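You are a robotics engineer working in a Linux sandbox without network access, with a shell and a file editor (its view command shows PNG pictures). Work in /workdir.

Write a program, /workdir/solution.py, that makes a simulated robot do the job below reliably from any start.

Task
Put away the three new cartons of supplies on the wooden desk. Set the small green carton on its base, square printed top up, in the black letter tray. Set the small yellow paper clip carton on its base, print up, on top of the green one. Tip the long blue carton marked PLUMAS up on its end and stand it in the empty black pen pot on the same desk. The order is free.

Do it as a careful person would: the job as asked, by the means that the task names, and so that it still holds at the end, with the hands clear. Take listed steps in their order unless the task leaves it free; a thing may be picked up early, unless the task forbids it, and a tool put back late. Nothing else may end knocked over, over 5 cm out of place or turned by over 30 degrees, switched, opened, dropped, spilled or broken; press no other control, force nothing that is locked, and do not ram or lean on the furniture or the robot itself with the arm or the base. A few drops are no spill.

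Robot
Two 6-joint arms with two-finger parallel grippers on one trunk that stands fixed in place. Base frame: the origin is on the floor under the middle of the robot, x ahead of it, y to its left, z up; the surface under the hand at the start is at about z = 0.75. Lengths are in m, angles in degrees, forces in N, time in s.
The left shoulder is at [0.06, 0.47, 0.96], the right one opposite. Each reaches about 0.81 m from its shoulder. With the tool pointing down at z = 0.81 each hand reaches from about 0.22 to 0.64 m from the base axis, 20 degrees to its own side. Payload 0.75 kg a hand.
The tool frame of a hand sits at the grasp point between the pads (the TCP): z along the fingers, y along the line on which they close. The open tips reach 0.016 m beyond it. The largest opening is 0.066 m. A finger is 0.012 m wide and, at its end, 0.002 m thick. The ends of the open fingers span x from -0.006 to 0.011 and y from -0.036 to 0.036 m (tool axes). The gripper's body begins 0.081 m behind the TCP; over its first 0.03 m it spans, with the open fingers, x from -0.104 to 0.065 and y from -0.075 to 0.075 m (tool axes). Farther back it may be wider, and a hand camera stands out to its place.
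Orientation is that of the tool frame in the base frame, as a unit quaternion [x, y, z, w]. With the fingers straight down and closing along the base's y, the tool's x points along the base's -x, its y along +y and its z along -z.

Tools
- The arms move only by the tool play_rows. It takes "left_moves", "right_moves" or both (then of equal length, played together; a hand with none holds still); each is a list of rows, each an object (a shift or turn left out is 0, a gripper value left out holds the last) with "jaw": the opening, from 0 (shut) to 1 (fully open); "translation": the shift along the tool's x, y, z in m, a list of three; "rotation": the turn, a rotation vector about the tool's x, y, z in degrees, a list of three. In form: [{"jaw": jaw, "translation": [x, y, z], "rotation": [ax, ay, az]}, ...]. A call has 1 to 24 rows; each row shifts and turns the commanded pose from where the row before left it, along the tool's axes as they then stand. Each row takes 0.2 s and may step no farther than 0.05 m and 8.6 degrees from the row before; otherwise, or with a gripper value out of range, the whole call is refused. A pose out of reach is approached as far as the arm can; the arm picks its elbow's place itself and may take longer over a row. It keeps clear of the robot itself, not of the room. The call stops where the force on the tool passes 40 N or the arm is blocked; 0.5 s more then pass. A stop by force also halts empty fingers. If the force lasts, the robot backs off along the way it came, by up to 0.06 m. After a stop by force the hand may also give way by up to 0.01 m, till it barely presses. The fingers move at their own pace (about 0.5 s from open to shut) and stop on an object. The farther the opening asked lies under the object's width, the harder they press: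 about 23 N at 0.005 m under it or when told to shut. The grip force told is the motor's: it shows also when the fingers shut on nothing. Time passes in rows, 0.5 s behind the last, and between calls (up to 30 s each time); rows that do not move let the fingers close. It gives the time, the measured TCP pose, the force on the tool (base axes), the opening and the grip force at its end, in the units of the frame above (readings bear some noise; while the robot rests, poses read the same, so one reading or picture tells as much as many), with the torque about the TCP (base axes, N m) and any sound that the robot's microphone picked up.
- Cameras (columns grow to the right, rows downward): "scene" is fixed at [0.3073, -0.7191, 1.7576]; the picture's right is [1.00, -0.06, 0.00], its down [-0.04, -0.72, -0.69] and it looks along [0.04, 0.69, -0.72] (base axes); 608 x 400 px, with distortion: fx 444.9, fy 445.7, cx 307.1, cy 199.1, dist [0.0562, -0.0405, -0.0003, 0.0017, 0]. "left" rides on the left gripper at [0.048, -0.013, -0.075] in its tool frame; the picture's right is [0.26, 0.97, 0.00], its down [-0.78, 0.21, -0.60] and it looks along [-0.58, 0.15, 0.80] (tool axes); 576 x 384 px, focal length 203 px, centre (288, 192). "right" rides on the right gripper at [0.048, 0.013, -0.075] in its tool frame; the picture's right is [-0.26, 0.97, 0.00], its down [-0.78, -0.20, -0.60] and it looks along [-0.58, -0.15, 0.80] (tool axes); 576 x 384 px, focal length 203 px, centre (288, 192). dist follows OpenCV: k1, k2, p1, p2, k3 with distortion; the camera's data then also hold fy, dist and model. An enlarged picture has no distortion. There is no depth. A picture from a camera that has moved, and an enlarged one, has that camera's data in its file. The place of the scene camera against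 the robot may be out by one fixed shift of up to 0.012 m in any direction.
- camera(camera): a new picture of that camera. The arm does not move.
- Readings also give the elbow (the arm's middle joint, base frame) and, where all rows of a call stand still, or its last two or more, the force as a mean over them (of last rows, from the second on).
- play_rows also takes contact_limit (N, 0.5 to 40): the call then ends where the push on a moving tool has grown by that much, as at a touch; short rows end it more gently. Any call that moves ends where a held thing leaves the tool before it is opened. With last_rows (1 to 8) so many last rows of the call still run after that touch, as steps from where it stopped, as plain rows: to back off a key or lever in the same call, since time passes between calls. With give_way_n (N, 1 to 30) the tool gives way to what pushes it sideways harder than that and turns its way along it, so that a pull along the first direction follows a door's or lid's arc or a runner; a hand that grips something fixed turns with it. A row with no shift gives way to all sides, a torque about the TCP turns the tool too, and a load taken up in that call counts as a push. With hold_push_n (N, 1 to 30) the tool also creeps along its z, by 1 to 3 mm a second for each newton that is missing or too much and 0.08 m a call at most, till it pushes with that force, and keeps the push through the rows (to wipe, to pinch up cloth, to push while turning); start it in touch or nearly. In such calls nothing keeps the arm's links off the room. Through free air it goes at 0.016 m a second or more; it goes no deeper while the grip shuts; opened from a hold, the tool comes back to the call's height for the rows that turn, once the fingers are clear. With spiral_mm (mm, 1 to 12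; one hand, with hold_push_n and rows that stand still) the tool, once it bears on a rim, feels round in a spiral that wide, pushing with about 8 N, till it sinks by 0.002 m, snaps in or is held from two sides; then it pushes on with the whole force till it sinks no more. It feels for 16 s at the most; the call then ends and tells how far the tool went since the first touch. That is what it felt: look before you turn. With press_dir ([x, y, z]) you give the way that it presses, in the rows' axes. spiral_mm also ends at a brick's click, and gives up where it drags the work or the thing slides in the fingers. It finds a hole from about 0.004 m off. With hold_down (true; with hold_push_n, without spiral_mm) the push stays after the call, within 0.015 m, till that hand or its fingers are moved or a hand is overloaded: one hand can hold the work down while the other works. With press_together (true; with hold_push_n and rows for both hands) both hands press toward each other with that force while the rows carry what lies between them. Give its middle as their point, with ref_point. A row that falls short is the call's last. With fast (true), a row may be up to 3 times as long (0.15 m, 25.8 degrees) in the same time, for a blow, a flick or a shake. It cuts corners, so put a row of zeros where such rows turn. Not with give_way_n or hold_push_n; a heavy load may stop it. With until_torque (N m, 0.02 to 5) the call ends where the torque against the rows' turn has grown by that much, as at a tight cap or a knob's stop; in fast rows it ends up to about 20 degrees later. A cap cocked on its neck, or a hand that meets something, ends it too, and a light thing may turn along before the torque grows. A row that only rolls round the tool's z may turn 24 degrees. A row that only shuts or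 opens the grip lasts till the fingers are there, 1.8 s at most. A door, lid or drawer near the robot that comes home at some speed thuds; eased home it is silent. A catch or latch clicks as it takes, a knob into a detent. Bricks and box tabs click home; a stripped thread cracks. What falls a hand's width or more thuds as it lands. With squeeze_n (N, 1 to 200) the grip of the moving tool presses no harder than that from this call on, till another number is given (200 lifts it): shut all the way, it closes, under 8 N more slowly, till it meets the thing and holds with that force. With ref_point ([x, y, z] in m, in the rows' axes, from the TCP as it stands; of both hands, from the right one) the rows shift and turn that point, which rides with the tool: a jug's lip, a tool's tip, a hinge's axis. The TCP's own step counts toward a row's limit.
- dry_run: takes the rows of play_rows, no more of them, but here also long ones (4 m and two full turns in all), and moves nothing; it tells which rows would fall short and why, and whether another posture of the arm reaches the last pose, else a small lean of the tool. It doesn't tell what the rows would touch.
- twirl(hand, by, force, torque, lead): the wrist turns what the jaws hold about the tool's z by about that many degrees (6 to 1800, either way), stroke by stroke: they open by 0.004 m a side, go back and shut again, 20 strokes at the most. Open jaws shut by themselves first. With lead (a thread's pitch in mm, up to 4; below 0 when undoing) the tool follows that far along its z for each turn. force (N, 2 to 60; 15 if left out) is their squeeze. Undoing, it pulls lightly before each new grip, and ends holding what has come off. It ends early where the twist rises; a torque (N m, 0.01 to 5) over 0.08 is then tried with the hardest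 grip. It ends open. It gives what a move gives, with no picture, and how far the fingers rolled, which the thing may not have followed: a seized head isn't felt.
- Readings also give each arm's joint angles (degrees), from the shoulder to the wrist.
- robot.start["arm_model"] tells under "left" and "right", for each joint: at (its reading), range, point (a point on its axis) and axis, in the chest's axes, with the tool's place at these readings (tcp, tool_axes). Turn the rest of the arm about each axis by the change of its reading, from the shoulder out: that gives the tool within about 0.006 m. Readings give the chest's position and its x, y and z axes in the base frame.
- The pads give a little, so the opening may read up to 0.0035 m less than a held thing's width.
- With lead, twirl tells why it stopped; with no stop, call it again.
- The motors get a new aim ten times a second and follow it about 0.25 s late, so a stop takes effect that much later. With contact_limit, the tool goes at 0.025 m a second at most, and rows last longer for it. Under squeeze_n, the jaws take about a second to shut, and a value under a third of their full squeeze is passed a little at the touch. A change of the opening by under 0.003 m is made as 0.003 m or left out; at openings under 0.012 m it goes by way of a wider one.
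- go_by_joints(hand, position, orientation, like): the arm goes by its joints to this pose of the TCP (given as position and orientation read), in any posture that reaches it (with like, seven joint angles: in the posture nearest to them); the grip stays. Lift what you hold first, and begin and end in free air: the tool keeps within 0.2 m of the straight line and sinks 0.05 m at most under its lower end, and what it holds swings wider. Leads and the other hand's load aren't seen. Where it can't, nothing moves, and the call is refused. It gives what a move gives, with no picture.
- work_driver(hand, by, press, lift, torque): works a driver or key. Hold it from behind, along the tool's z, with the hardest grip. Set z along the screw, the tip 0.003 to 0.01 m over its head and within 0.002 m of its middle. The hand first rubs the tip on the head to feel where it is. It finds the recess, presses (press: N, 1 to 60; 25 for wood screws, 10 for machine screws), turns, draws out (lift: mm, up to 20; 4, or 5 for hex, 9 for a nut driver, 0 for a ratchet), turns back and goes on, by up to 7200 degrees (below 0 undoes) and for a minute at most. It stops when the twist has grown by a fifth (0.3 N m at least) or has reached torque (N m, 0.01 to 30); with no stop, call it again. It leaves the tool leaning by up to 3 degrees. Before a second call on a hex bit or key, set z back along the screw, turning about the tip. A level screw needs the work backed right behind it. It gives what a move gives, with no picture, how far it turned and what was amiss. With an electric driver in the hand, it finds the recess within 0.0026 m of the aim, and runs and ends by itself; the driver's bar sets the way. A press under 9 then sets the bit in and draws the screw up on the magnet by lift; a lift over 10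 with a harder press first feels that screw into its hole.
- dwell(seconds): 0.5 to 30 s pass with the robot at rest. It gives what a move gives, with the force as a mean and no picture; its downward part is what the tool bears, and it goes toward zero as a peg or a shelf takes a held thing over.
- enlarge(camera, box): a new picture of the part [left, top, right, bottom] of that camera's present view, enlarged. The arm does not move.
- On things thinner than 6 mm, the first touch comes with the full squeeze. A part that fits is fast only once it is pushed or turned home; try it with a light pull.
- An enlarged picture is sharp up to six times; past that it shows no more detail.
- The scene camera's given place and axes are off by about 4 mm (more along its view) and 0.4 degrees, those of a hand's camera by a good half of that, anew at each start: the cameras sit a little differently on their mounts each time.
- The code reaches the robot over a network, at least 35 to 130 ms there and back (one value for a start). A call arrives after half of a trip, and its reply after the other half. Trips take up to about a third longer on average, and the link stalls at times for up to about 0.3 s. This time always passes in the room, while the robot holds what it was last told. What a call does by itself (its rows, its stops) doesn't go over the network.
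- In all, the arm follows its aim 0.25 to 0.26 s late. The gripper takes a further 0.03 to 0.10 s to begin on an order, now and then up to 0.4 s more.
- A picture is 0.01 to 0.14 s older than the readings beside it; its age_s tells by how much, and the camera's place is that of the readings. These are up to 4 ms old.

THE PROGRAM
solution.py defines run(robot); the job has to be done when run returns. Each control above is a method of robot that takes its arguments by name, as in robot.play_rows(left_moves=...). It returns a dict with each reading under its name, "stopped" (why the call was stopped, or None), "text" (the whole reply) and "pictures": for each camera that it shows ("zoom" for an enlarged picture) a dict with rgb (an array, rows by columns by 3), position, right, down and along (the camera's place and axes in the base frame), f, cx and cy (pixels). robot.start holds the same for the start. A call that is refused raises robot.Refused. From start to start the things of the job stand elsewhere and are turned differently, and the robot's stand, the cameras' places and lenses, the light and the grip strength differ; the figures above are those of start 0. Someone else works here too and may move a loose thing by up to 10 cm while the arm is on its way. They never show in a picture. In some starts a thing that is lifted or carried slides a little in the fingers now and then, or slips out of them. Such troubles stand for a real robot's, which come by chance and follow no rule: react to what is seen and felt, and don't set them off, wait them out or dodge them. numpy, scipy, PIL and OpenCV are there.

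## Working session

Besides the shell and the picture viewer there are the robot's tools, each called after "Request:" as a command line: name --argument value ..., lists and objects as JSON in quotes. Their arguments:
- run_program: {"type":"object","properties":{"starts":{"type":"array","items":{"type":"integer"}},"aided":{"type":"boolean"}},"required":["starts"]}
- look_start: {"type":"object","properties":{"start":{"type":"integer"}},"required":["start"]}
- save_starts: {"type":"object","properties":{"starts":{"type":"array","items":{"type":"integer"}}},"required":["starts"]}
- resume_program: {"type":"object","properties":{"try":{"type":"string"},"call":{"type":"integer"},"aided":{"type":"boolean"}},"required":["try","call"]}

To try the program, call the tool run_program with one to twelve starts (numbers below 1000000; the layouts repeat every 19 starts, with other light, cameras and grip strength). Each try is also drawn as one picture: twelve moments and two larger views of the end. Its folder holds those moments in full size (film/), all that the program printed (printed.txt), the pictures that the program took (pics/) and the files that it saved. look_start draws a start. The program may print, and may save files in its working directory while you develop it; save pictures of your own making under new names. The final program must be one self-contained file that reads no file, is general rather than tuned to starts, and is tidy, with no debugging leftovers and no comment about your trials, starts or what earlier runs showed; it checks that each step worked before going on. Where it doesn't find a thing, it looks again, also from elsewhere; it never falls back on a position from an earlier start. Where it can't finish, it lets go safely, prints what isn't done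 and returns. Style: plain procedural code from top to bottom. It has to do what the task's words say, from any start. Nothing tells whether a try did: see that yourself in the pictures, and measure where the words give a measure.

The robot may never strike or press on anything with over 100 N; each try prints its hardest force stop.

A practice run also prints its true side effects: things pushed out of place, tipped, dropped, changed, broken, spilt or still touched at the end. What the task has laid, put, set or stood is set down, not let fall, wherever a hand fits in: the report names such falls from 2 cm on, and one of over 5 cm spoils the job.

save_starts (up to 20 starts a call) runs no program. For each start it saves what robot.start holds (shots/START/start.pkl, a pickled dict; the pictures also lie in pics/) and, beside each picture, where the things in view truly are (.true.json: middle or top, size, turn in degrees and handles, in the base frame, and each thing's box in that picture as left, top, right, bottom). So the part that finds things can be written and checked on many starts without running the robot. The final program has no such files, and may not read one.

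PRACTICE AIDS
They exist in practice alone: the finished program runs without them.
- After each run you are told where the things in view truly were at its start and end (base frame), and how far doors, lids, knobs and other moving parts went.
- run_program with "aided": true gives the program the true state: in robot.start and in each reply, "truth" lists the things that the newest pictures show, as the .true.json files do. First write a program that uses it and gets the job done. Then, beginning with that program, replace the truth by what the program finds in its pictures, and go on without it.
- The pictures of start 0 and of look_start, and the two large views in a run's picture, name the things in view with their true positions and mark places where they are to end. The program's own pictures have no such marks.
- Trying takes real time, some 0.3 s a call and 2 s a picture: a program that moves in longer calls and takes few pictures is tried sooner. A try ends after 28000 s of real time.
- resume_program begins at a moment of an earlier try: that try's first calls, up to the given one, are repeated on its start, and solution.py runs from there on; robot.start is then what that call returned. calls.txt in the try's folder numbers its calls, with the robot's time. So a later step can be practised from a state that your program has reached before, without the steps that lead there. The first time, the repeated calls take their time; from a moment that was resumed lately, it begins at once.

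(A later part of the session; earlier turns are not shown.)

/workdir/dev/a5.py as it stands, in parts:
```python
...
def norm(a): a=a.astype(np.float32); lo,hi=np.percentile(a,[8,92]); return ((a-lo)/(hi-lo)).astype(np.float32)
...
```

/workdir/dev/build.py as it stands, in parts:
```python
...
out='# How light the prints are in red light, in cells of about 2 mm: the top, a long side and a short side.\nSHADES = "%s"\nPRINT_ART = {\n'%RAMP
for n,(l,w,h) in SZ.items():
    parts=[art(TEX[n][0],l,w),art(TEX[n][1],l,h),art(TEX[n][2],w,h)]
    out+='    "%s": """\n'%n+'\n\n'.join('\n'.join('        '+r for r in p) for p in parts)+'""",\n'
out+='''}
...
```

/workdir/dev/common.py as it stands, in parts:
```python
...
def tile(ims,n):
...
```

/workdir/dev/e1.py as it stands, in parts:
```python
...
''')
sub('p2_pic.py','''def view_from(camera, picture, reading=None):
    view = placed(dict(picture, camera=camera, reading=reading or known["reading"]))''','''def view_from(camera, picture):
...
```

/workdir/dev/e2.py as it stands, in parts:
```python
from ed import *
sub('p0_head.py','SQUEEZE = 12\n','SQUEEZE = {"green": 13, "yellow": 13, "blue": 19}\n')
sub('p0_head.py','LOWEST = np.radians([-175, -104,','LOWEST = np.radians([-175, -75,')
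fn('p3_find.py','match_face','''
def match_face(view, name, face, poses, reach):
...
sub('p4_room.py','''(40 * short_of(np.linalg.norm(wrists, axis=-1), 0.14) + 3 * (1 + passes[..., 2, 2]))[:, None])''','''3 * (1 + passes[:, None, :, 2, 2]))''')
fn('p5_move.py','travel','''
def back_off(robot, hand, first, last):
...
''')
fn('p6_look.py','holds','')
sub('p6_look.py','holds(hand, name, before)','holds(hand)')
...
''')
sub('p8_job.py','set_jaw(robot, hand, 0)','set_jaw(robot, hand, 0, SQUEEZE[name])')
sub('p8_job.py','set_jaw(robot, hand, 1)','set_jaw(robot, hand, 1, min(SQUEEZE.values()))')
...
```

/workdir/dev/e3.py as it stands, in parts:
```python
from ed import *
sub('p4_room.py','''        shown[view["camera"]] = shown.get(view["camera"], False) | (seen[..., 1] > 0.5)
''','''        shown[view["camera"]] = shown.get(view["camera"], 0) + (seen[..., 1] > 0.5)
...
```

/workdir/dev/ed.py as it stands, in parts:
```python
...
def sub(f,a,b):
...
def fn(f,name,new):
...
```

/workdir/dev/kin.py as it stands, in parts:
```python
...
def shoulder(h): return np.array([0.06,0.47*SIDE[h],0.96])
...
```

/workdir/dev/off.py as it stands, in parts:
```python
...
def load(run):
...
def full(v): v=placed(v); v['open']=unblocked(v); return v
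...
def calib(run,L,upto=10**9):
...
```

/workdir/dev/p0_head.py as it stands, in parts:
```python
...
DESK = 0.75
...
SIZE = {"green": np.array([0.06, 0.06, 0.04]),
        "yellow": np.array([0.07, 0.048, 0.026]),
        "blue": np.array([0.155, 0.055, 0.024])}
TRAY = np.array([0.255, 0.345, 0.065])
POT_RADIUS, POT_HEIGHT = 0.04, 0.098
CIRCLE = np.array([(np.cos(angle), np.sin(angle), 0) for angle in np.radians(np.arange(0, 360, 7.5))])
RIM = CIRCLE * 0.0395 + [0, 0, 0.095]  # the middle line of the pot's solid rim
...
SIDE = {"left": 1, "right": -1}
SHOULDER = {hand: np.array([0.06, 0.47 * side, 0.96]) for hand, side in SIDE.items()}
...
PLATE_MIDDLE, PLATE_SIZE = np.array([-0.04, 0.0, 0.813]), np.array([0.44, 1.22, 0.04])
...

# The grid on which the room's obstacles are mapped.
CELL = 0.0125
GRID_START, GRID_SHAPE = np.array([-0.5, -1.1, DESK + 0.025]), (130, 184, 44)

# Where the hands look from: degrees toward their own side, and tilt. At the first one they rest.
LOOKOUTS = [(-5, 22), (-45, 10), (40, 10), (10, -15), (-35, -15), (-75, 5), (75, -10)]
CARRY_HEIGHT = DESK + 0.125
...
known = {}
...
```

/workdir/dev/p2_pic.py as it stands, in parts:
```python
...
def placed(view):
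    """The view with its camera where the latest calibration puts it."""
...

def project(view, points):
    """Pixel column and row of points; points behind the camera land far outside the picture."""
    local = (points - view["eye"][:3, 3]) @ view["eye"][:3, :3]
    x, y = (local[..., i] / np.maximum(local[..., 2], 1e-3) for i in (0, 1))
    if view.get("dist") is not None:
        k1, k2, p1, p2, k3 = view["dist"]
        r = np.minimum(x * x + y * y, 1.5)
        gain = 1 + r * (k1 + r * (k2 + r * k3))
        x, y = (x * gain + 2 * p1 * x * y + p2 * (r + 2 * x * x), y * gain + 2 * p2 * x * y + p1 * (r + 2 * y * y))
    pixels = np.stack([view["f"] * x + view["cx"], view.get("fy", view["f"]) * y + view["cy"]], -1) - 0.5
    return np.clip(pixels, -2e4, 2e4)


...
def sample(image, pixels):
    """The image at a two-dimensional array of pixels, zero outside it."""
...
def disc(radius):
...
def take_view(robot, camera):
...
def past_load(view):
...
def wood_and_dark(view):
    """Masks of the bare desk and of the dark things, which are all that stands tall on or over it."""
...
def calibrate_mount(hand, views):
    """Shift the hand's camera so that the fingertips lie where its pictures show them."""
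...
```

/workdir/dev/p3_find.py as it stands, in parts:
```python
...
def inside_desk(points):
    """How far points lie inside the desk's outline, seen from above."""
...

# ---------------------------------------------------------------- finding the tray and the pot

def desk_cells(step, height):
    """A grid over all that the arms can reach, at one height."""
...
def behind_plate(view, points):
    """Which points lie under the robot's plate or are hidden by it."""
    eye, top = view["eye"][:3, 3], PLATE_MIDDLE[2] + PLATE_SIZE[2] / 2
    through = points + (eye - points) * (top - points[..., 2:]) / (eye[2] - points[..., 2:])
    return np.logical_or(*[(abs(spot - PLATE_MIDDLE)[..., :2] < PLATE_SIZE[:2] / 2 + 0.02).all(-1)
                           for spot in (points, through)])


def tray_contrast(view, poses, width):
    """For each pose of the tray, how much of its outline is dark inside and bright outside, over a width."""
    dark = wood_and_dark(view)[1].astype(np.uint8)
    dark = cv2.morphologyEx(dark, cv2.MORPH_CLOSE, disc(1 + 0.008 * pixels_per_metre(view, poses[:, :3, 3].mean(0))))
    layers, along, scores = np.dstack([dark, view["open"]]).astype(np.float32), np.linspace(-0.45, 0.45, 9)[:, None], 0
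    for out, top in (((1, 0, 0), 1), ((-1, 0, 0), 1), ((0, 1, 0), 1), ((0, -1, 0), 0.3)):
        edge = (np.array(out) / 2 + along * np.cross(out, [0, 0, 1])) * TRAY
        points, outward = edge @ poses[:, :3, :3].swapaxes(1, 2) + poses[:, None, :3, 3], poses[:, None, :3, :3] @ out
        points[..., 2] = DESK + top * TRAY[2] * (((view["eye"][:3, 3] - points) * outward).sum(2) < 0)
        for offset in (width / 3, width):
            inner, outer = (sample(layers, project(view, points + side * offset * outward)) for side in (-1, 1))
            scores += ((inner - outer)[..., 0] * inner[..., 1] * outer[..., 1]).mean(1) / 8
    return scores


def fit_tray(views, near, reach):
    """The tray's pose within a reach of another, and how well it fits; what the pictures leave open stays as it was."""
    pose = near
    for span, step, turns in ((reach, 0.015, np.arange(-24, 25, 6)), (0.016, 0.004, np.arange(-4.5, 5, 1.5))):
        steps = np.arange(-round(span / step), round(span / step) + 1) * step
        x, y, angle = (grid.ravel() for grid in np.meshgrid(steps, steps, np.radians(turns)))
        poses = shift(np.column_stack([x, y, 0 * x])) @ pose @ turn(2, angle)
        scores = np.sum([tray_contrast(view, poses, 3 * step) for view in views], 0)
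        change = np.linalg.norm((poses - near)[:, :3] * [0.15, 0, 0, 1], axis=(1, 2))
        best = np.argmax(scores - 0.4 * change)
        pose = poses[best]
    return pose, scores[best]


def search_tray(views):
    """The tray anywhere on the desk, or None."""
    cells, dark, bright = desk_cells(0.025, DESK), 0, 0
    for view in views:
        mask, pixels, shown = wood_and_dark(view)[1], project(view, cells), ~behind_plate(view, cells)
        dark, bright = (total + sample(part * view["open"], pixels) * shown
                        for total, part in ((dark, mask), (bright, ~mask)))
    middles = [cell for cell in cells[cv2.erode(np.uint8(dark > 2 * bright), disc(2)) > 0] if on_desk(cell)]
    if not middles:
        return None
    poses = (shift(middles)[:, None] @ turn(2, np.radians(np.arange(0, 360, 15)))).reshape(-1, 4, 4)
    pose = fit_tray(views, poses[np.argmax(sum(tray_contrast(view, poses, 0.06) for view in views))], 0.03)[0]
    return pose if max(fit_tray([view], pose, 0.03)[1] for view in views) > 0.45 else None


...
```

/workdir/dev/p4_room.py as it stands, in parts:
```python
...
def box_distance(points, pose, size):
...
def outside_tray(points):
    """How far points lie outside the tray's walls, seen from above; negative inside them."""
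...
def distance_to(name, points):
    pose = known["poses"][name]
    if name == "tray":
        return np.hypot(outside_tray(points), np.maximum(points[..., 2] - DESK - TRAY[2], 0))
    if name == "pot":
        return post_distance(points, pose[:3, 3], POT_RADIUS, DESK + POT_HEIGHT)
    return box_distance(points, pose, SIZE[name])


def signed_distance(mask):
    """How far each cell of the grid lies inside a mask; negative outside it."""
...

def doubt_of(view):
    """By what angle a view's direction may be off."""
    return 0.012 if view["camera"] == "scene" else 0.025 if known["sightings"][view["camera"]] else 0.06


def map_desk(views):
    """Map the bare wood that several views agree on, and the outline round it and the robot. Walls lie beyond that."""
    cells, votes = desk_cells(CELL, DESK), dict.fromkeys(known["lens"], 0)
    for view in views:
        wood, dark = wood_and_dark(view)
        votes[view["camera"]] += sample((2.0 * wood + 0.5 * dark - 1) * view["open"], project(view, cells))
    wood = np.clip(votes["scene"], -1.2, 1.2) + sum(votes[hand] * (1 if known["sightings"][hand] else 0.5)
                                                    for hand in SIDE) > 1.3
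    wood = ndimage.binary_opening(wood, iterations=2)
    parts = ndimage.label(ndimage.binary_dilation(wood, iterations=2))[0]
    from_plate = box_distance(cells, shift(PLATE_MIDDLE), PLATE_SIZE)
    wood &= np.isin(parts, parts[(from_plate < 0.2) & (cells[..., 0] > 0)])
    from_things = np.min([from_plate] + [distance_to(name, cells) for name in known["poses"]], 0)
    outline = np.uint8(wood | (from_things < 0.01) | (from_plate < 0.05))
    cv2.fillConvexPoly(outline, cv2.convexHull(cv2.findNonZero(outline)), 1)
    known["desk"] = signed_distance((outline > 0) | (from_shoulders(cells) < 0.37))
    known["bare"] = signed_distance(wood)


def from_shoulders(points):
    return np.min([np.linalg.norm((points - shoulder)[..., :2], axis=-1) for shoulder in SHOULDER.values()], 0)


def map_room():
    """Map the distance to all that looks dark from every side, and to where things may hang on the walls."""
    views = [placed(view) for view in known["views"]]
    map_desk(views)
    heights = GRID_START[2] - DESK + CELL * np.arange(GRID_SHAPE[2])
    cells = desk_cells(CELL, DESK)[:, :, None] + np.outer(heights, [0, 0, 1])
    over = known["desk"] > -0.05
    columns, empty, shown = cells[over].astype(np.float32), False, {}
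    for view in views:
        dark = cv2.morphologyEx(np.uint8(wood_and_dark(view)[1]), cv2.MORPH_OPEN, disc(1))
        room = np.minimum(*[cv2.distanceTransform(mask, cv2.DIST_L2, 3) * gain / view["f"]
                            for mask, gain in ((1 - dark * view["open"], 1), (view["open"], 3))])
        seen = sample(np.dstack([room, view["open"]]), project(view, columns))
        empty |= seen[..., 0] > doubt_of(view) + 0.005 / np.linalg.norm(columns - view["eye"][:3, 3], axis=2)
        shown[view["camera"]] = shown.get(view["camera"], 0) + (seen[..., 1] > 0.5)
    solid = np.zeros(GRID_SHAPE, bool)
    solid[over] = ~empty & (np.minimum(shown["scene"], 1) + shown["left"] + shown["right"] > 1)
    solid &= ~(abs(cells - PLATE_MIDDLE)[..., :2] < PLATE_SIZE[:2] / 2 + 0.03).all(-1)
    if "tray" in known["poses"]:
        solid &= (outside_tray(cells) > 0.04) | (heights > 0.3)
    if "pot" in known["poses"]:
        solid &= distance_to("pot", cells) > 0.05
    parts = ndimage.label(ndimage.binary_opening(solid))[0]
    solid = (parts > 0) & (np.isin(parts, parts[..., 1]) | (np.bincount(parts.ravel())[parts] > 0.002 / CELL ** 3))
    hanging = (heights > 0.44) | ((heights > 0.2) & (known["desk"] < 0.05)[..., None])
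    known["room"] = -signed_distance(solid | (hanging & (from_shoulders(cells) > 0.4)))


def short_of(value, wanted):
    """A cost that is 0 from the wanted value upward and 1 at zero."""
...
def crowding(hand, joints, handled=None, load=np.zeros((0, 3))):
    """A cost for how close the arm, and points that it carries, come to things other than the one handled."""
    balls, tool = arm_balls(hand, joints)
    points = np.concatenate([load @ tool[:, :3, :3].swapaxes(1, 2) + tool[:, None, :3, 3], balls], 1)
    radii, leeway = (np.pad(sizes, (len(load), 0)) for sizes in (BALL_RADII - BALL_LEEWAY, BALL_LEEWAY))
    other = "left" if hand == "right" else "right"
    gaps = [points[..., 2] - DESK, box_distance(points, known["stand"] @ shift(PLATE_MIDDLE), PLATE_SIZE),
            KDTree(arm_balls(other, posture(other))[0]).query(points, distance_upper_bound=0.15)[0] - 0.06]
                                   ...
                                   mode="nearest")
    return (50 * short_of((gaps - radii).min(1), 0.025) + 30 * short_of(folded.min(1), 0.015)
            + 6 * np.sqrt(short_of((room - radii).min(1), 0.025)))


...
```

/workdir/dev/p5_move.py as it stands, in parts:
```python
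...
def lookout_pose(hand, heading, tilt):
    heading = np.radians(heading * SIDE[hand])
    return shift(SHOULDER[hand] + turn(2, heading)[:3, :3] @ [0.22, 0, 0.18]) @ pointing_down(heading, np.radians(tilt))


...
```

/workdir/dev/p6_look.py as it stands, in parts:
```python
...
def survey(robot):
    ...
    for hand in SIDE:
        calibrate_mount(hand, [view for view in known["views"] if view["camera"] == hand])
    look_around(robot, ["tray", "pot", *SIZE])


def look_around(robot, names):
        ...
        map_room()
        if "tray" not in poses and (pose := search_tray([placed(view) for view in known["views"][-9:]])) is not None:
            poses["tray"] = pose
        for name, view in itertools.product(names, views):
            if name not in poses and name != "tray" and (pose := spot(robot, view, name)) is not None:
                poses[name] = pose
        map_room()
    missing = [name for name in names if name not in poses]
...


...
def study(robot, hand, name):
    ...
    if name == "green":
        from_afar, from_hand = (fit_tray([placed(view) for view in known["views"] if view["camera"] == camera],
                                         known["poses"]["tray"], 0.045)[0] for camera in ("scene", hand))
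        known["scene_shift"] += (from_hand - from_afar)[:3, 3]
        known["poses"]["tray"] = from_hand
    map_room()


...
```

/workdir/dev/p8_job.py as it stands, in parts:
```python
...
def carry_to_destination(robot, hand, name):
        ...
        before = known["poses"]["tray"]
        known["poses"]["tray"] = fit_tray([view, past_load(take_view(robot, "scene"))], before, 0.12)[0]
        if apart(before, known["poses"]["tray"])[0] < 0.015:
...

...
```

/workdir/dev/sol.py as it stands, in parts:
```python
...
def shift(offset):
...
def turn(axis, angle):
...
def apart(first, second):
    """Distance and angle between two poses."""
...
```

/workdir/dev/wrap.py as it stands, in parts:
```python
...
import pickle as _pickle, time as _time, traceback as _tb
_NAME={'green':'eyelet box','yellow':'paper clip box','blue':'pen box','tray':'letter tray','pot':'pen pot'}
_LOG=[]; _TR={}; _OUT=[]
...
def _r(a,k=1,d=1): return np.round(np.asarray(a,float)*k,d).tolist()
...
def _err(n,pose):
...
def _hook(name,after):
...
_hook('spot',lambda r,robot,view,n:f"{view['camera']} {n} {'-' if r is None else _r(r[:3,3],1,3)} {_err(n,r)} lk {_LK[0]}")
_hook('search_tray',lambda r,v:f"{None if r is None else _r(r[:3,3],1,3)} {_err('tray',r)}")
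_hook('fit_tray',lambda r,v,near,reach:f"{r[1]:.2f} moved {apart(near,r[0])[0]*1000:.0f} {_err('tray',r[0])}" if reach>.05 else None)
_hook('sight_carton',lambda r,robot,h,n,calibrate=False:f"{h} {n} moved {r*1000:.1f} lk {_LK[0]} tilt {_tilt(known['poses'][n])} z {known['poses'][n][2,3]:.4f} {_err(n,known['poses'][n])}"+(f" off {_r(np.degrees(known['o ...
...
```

View /workdir/m.png

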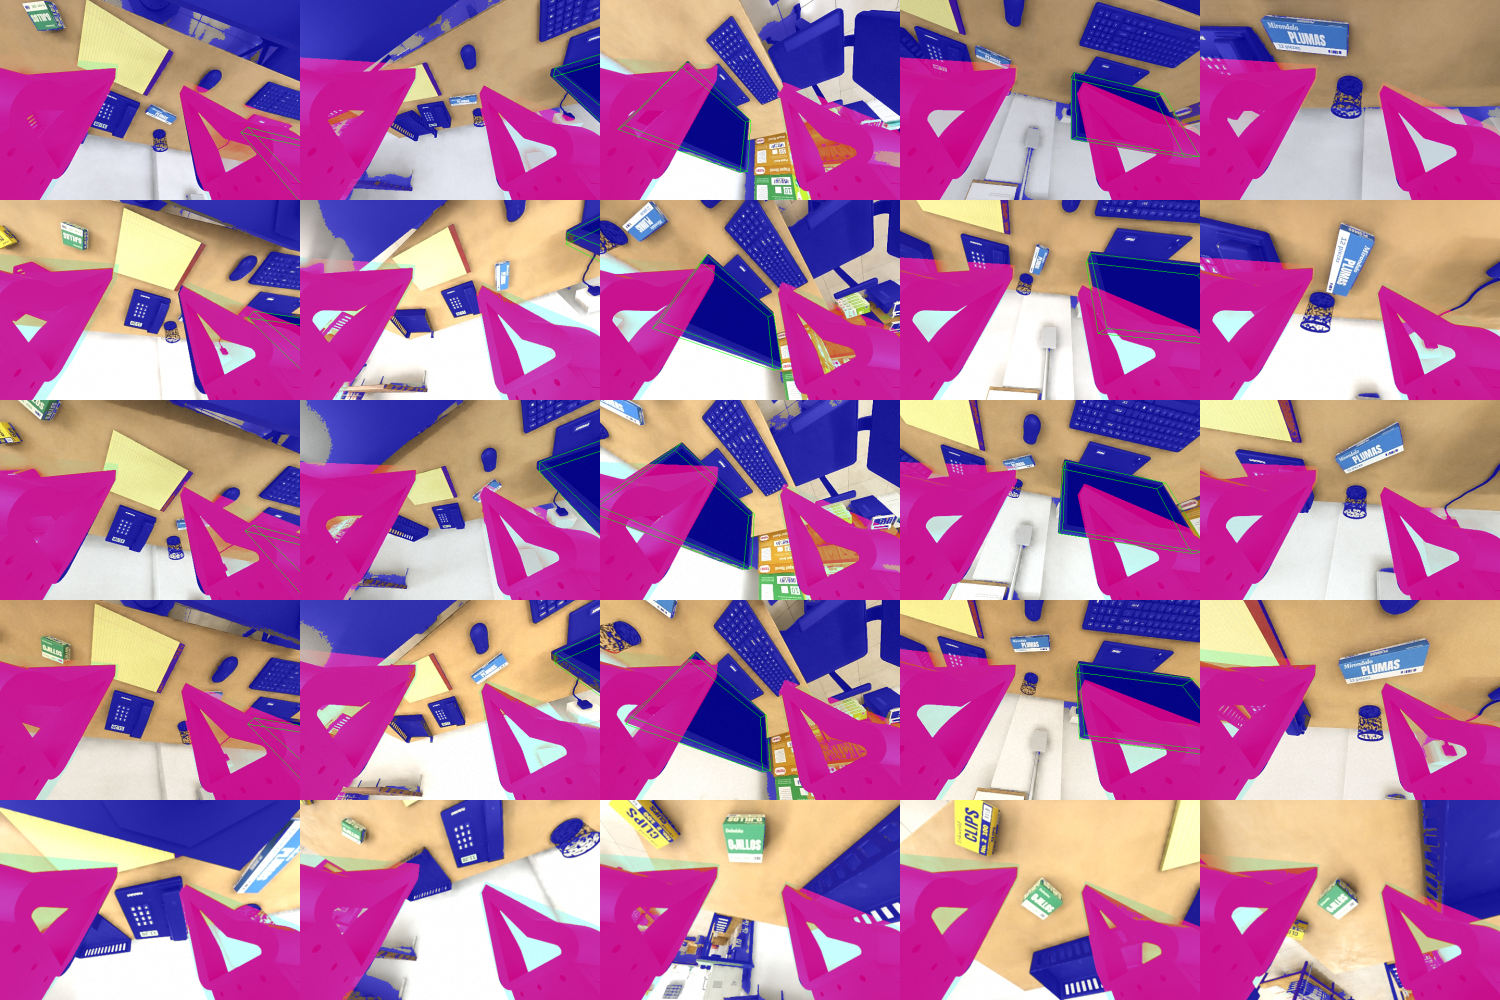

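```bash
cd /workdir/dev && cat > e4.py <<'E'
from ed import *
sub('p0_head.py','TRAY = np.array([0.255, 0.345, 0.065])\n','TRAY = np.array([0.255, 0.345, 0.065])\nPANEL, PANEL_MIDDLE = np.array([0.05, 0.45, 0.27]), np.array([0, 0, 0.227])  # the monitor, which is in the way\n')
sub('p0_head.py','# The grid on which the room\'s obstacles are mapped.','# The grid on which the desk and the other things on it are mapped.')
sub('p0_head.py','(130, 184, 44)','(130, 184, 14)')
sub('p0_head.py','[(-5, 22), (-45, 10), (40, 10), (10, -15), (-35, -15), (-75, 5), (75, -10)]','[(-5, 22), (-45, 10), (40, 10), (100, 10), (70, -15), (10, -15), (-35, -15), (-75, 5)]')
sub('p5_move.py','[0.22, 0, 0.18]','[0.22, 0, 0.2]')
sub('p3_find.py','finding the tray and the pot','finding the tray, the monitor and the pot')
fn('p3_find.py','tray_contrast','''
def outline_of(view, name, poses):
    """For each pose of the tray or the monitor, points along its four edges as the camera sees them, and the way out."""
    size, normal = (TRAY, np.eye(3)[2]) if name == "tray" else (PANEL, np.eye(3)[0])
    outs = np.repeat([out for out in np.vstack([np.eye(3), -np.eye(3)]) if out @ normal == 0], 9, axis=0)
    edges = (outs / 2 + np.tile(np.linspace(-0.45, 0.45, 9), 4)[:, None] * np.cross(outs, normal)) * size
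    points, outward = (vectors @ poses[:, :3, :3].swapaxes(1, 2) for vectors in (edges, outs))
    points += poses[:, None, :3, 3]
    if name == "monitor":
        return points + PANEL_MIDDLE, outward
    # Of the tray's far walls the top shows against the desk, of the near ones the foot. Its front wall is low.
    far = ((view["eye"][:3, 3] - points) * outward).sum(2) < 0
    points[..., 2] += TRAY[2] * np.where(outs[:, 1] < 0, 0.3, 1) * far
    return points, outward


def outline_contrast(view, name, poses, width):
    """For each pose of the tray or the monitor, how much of its outline is dark inside and bright outside."""
    dark = wood_and_dark(view)[1].astype(np.uint8)
    dark = cv2.morphologyEx(dark, cv2.MORPH_CLOSE, disc(4))
    layers, scores = np.dstack([dark, view["open"]]).astype(np.float32), 0
    points, outward = outline_of(view, name, poses)
    for offset in (width / 3, width):
        inner, outer = (sample(layers, project(view, points + side * offset * outward)) for side in (-1, 1))
        scores += ((inner - outer)[..., 0] * inner[..., 1] * outer[..., 1]).mean(1) / 2
    return scores
''')
fn('p3_find.py','fit_tray','''
def fit_outline(views, name, near, reach):
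    """The pose of the tray or the monitor within a reach of another, and how well it fits."""
    pose = near
    for span, step, turns in ((reach, 0.015, np.arange(-24, 25, 6)), (0.016, 0.004, np.arange(-4.5, 5, 1.5))):
        steps = np.arange(-round(span / step), round(span / step) + 1) * step
        x, y, angle = (grid.ravel() for grid in np.meshgrid(steps, steps, np.radians(turns)))
        poses = shift(np.column_stack([x, y, 0 * x])) @ pose @ turn(2, angle)
        scores = np.sum([outline_contrast(view, name, poses, 3 * step) for view in views], 0)
        change = np.linalg.norm((poses - near)[:, :3] * [0.15, 0, 0, 1], axis=(1, 2))
        best = np.argmax(scores - 0.4 * change)
        pose = poses[best]
    return pose, scores[best]
''')
fn('p3_find.py','search_tray','''
def search_outline(views, name):
    """The tray or the monitor anywhere on the desk, or None."""
    cells, dark, bright = desk_cells(0.025, DESK), 0, 0
    middles = cells + PANEL_MIDDLE * (name == "monitor")
    for view in views:
        mask, pixels = wood_and_dark(view)[1], project(view, middles)
        shown = True if name == "monitor" else ~behind_plate(view, cells)
        dark, bright = (total + sample(part * view["open"], pixels) * shown
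                        for total, part in ((dark, mask), (bright, ~mask)))
    likely = np.uint8((dark > 2 * bright) & on_desk(cells) & (outside_plate(cells) > 0))
    likely = cv2.erode(likely, disc(2)) if name == "tray" else cv2.dilate(likely, disc(1))
    if not likely.any():
        return None
    poses = turn(2, np.radians(np.arange(0, 360 if name == "tray" else 180, 15)))[:, None] @ shift(cells[likely > 0])
    scores = [sum(outline_contrast(view, name, turned, 0.06) for view in views) for turned in poses]
    pose = fit_outline(views, name, poses.reshape(-1, 4, 4)[np.argmax(scores)], 0.03)[0]
    scores = sorted(fit_outline([view], name, pose, 0.03)[1] for view in views)
    return pose if (scores[-1] > 0.45 if name == "tray" else sum(scores[-2:]) > 0.6) else None
''')
fn('p3_find.py','on_desk','''
def from_shoulders(points):
    return np.min([np.linalg.norm((points - shoulder)[..., :2], axis=-1) for shoulder in SHOULDER.values()], 0)


def outside_plate(points):
    return (abs(points - PLATE_MIDDLE)[..., :2] - PLATE_SIZE[:2] / 2).max(-1)


def on_desk(points):
    """Which points lie over the desk and near enough to a shoulder."""
    return (from_shoulders(points) < 0.95) & (inside_desk(points[None])[0] > -0.04)
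''')
fn('p4_room.py','from_shoulders','')
sub('p3_find.py','''    return np.logical_or(*[(abs(spot - PLATE_MIDDLE)[..., :2] < PLATE_SIZE[:2] / 2 + 0.02).all(-1)
                           for spot in (points, through)])''','''    return np.minimum(outside_plate(points), outside_plate(through)) < 0.02''')
sub('p4_room.py','''    if name == "pot":
        return post_distance''','''    if name == "monitor":
        return box_distance(points, pose, PANEL + 2 * PANEL_MIDDLE)
    if name == "pot":
        return post_distance''')
sub('p4_room.py','''    from_plate = box_distance(cells, shift(PLATE_MIDDLE), PLATE_SIZE)
    wood &= np.isin(parts, parts[(from_plate < 0.2) & (cells[..., 0] > 0)])
    from_things = np.min([from_plate] + [distance_to(name, cells) for name in known["poses"]], 0)
    outline = np.uint8(wood | (from_things < 0.01) | (from_plate < 0.05))
''','''    wood &= np.isin(parts, parts[(outside_plate(cells) < 0.2) & (cells[..., 0] > 0)])
    from_things = np.min([outside_plate(cells)] + [distance_to(name, cells) for name in known["poses"]], 0)
    outline = np.uint8(wood | (from_things < 0.005))
''')
fn('p4_room.py','doubt_of','')
fn('p4_room.py','map_room','''
def map_room():
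    """Map the desk, and the distance to the low things on it, which look dark from every side."""
    views = [placed(view) for view in known["views"]]
    map_desk(views)
    heights = GRID_START[2] - DESK + CELL * np.arange(GRID_SHAPE[2])
    cells = desk_cells(CELL, DESK)[:, :, None] + np.outer(heights, [0, 0, 1])
    over = (known["desk"] > 0) & (outside_plate(cells[:, :, 0]) > 0.03)
    for name in {"tray", "pot"} & set(known["poses"]):
        over &= (outside_tray(cells[:, :, 0]) if name == "tray" else distance_to(name, cells[:, :, 0])) > 0.045
    columns, empty, shown = cells[over], False, dict.fromkeys(known["lens"], 0)
    for view in views:
        dark = cv2.morphologyEx(np.uint8(wood_and_dark(view)[1]), cv2.MORPH_OPEN, disc(1))
        room = np.minimum(*[cv2.distanceTransform(mask, cv2.DIST_L2, 3) * gain / view["f"]
                            for mask, gain in ((1 - dark * view["open"], 1), (view["open"], 3))])
        seen = sample(np.dstack([room, view["open"]]), project(view, columns))
        doubt = 0.012 if view["camera"] == "scene" else 0.025 if known["sightings"][view["camera"]] else 0.06
        empty |= seen[..., 0] > doubt + 0.005 / np.linalg.norm(columns - view["eye"][:3, 3], axis=2)
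        shown[view["camera"]] += seen[..., 1] > 0.5
    solid = np.zeros(GRID_SHAPE, bool)
    solid[over] = ~empty & (np.minimum(shown["scene"], 1) + shown["left"] + shown["right"] > 1) & (heights < 0.11)
    parts = ndimage.label(ndimage.binary_opening(solid, np.ones((2, 2, 1))))[0]
    known["room"] = -signed_distance((parts > 0) & np.isin(parts, parts[..., 0]))
''')
sub('p4_room.py','''    return (50 * short_of((gaps - radii).min(1), 0.025) + 30 * short_of(folded.min(1), 0.015)
            + 6 * np.sqrt(short_of((room - radii).min(1), 0.025)))''','''    # Shelves and fittings may hang on the walls, so away from the shoulders the arm stays low and off the desk's edge.
    above = points[..., 2] - DESK
    hanging = np.maximum(np.minimum(0.44 - above, np.maximum(inside_desk(points) - 0.05, 0.2 - above)),
                         0.4 - from_shoulders(points))
    return (50 * short_of((gaps - radii).min(1), 0.025) + 30 * short_of(folded.min(1), 0.015)
            + 12 * short_of((room - radii).min(1), 0.025) ** 0.5 + 6 * short_of((hanging - radii).min(1), 0.025) ** 0.5)''')
sub('p6_look.py','''        if "tray" not in poses and (pose := search_tray([placed(view) for view in known["views"][-9:]])) is not None:
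            poses["tray"] = pose
        for name, view in itertools.product(names, views):
            if name not in poses and name != "tray" and (pose := spot(robot, view, name)) is not None:
                poses[name] = pose
''','''        for name in [name for name in names if name not in poses]:
            if name in ("tray", "monitor"):
                found = [search_outline([placed(view) for view in known["views"][-9:]], name)]
            else:
                found = (spot(robot, view, name) for view in views)
            if (pose := next((pose for pose in found if pose is not None), None)) is not None:
                poses[name] = pose
''')
sub('p6_look.py','["tray", "pot", *SIZE]','["tray", "monitor", "pot", *SIZE]')
sub('p6_look.py','''        from_afar, from_hand = (fit_tray([placed(view) for view in known["views"] if view["camera"] == camera],
                                         known["poses"]["tray"], 0.045)[0] for camera in ("scene", hand))
        known["scene_shift"] += (from_hand - from_afar)[:3, 3]
        known["poses"]["tray"] = from_hand
''','''        from_afar, from_hand = (fit_outline(views_of(camera), "tray", known["poses"]["tray"], 0.045)[0]
                                for camera in ("scene", hand))
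        known["scene_shift"] += (from_hand - from_afar)[:3, 3]
        known["poses"]["tray"] = from_hand
    if "monitor" in known["poses"]:
        known["poses"]["monitor"] = fit_outline(views_of(hand), "monitor", known["poses"]["monitor"], 0.03)[0]
''')
sub('p6_look.py','calibrate_mount(hand, [view for view in known["views"] if view["camera"] == hand])','calibrate_mount(hand, views_of(hand))')
sub('p2_pic.py','''def project(view, points):''','''def views_of(camera):
    return [placed(view) for view in known["views"] if view["camera"] == camera]


def project(view, points):''')
sub('p8_job.py','''known["poses"]["tray"] = fit_tray([view, past_load(take_view(robot, "scene"))], before, 0.12)[0]''','''known["poses"]["tray"] = fit_outline([view, past_load(take_view(robot, "scene"))], "tray", before, 0.12)[0]''')
sub('wrap.py','''_hook('search_tray',lambda r,v:f"{None if r is None else _r(r[:3,3],1,3)} {_err('tray',r)}")
_hook('fit_tray',lambda r,v,near,reach:f"{r[1]:.2f} moved {apart(near,r[0])[0]*1000:.0f} {_err('tray',r[0])}" if reach>.05 else None)''','''_hook('search_outline',lambda r,v,n:f"{n} {None if r is None else _r(r[:3,3],1,3)} {_err(n,r)}")
_hook('fit_outline',lambda r,v,n,near,reach:f"{n} {r[1]:.2f} moved {apart(near,r[0])[0]*1000:.0f} {_err(n,r[0])}" if reach>.05 or (n=='monitor' and 1<len(v)<9) else None)''')
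sub('wrap.py',"'pot':'pen pot'}","'pot':'pen pot','monitor':'print computer'}")
E
python3 e4.py; python3 build.py wrap.py; cat > t17.py <<'E'
from off import *
import sys
of=S.fit_outline; sc=[]
def f(v,n,a,b):
    r=of(v,n,a,b)
    if len(v)==1: sc.append(round(float(r[1]),2))
    return r
S.fit_outline=f
for d in sorted(glob.glob(f'../runs/{sys.argv[1]}/trace.txt')):
    run=d.split('/')[2]; L=load(run); V=calib(run,L); off=dict(known['offsets']); sg=known['sightings']; known['sightings']={h:[] for h in SIDE}
    for h in SIDE: known['offsets'][h]=np.zeros(6)
    known['views']+=[full(v) for i,n,v in V if n=='camera'][:9]; map_room(); T=V[-1][2]['truth']; o=run[9:]
    e=lambda p,t:'-' if p is None else str(p[:2,3].round(2)) if t is None else f"{((p[:2,3]-t['centre'][:2])*1000).round()} {(np.degrees(np.arctan2(p[1,0],p[0,0]))-t['yaw']+45)%90-45:.0f}"
    for n,tn in (('tray','letter tray'),('monitor','print computer')):
        sc.clear(); t0=time.time(); p=search_outline(known['views'][-9:],n); o+=f" | {n} {e(p,T.get(tn))} {sorted(sc)[-3:]} {time.time()-t0:.1f}s"
    known['offsets']=off
    if p is not None: o+=' cal '+e(of(views_of('left'),'monitor',p,.03)[0],T.get(tn))+' r '+e(of(views_of('right'),'monitor',p,.03)[0],T.get(tn))
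    print(o)
E
python3 t17.py '010*'
```

```text
19 | tray [ -7. -15.] -0 [0.65, 0.65, 0.66] 1.0s | monitor - [0.27, 0.27, 0.27] 0.8s
20 | tray [-8. -9.] -2 [0.74, 0.74, 0.74] 1.0s | monitor [ 186. -841.] -39 [0.35, 0.36, 0.36] 0.9s cal [ 148. -815.] 28 r [ 232. -829.] -40
22 | tray [34. 18.] 0 [0.61, 0.62, 0.63] 1.0s | monitor - [0.18, 0.19, 0.21] 0.9s
24 | tray - [0.36, 0.39, 0.42] 1.0s | monitor [  118. -1379.] -34 [0.44, 0.45, 0.46] 0.8s cal [   92. -1383.] 38 r [  129. -1397.] -18
25 | tray [-13. -39.] -0 [0.57, 0.57, 0.57] 0.9s | monitor - [0.21, 0.22, 0.22] 0.9s
26 | tray - [0.17, 0.19, 0.2] 1.0s | monitor - [0.22, 0.22, 0.22] 0.8s
27 | tray [ 21. -22.] -8 [0.3, 0.47, 0.48] 1.0s | monitor - [0.05, 0.12, 0.21] 0.9s
28 | tray - [0.21, 0.24, 0.29] 1.0s | monitor [0.47 0.92] [0.26, 0.28, 0.6] 0.8s cal [0.46 0.96] r [0.47 0.92]
29 | tray [ -6. -26.] -2 [0.68, 0.68, 0.68] 1.0s | monitor [ 254. -566.] -16 [0.31, 0.31, 0.32] 0.9s cal [ 288. -547.] 2 r [ 296. -604.] 6
30 | tray - [0.29, 0.43, 0.43] 1.0s | monitor - [0.22, 0.22, 0.22] 0.8s
```

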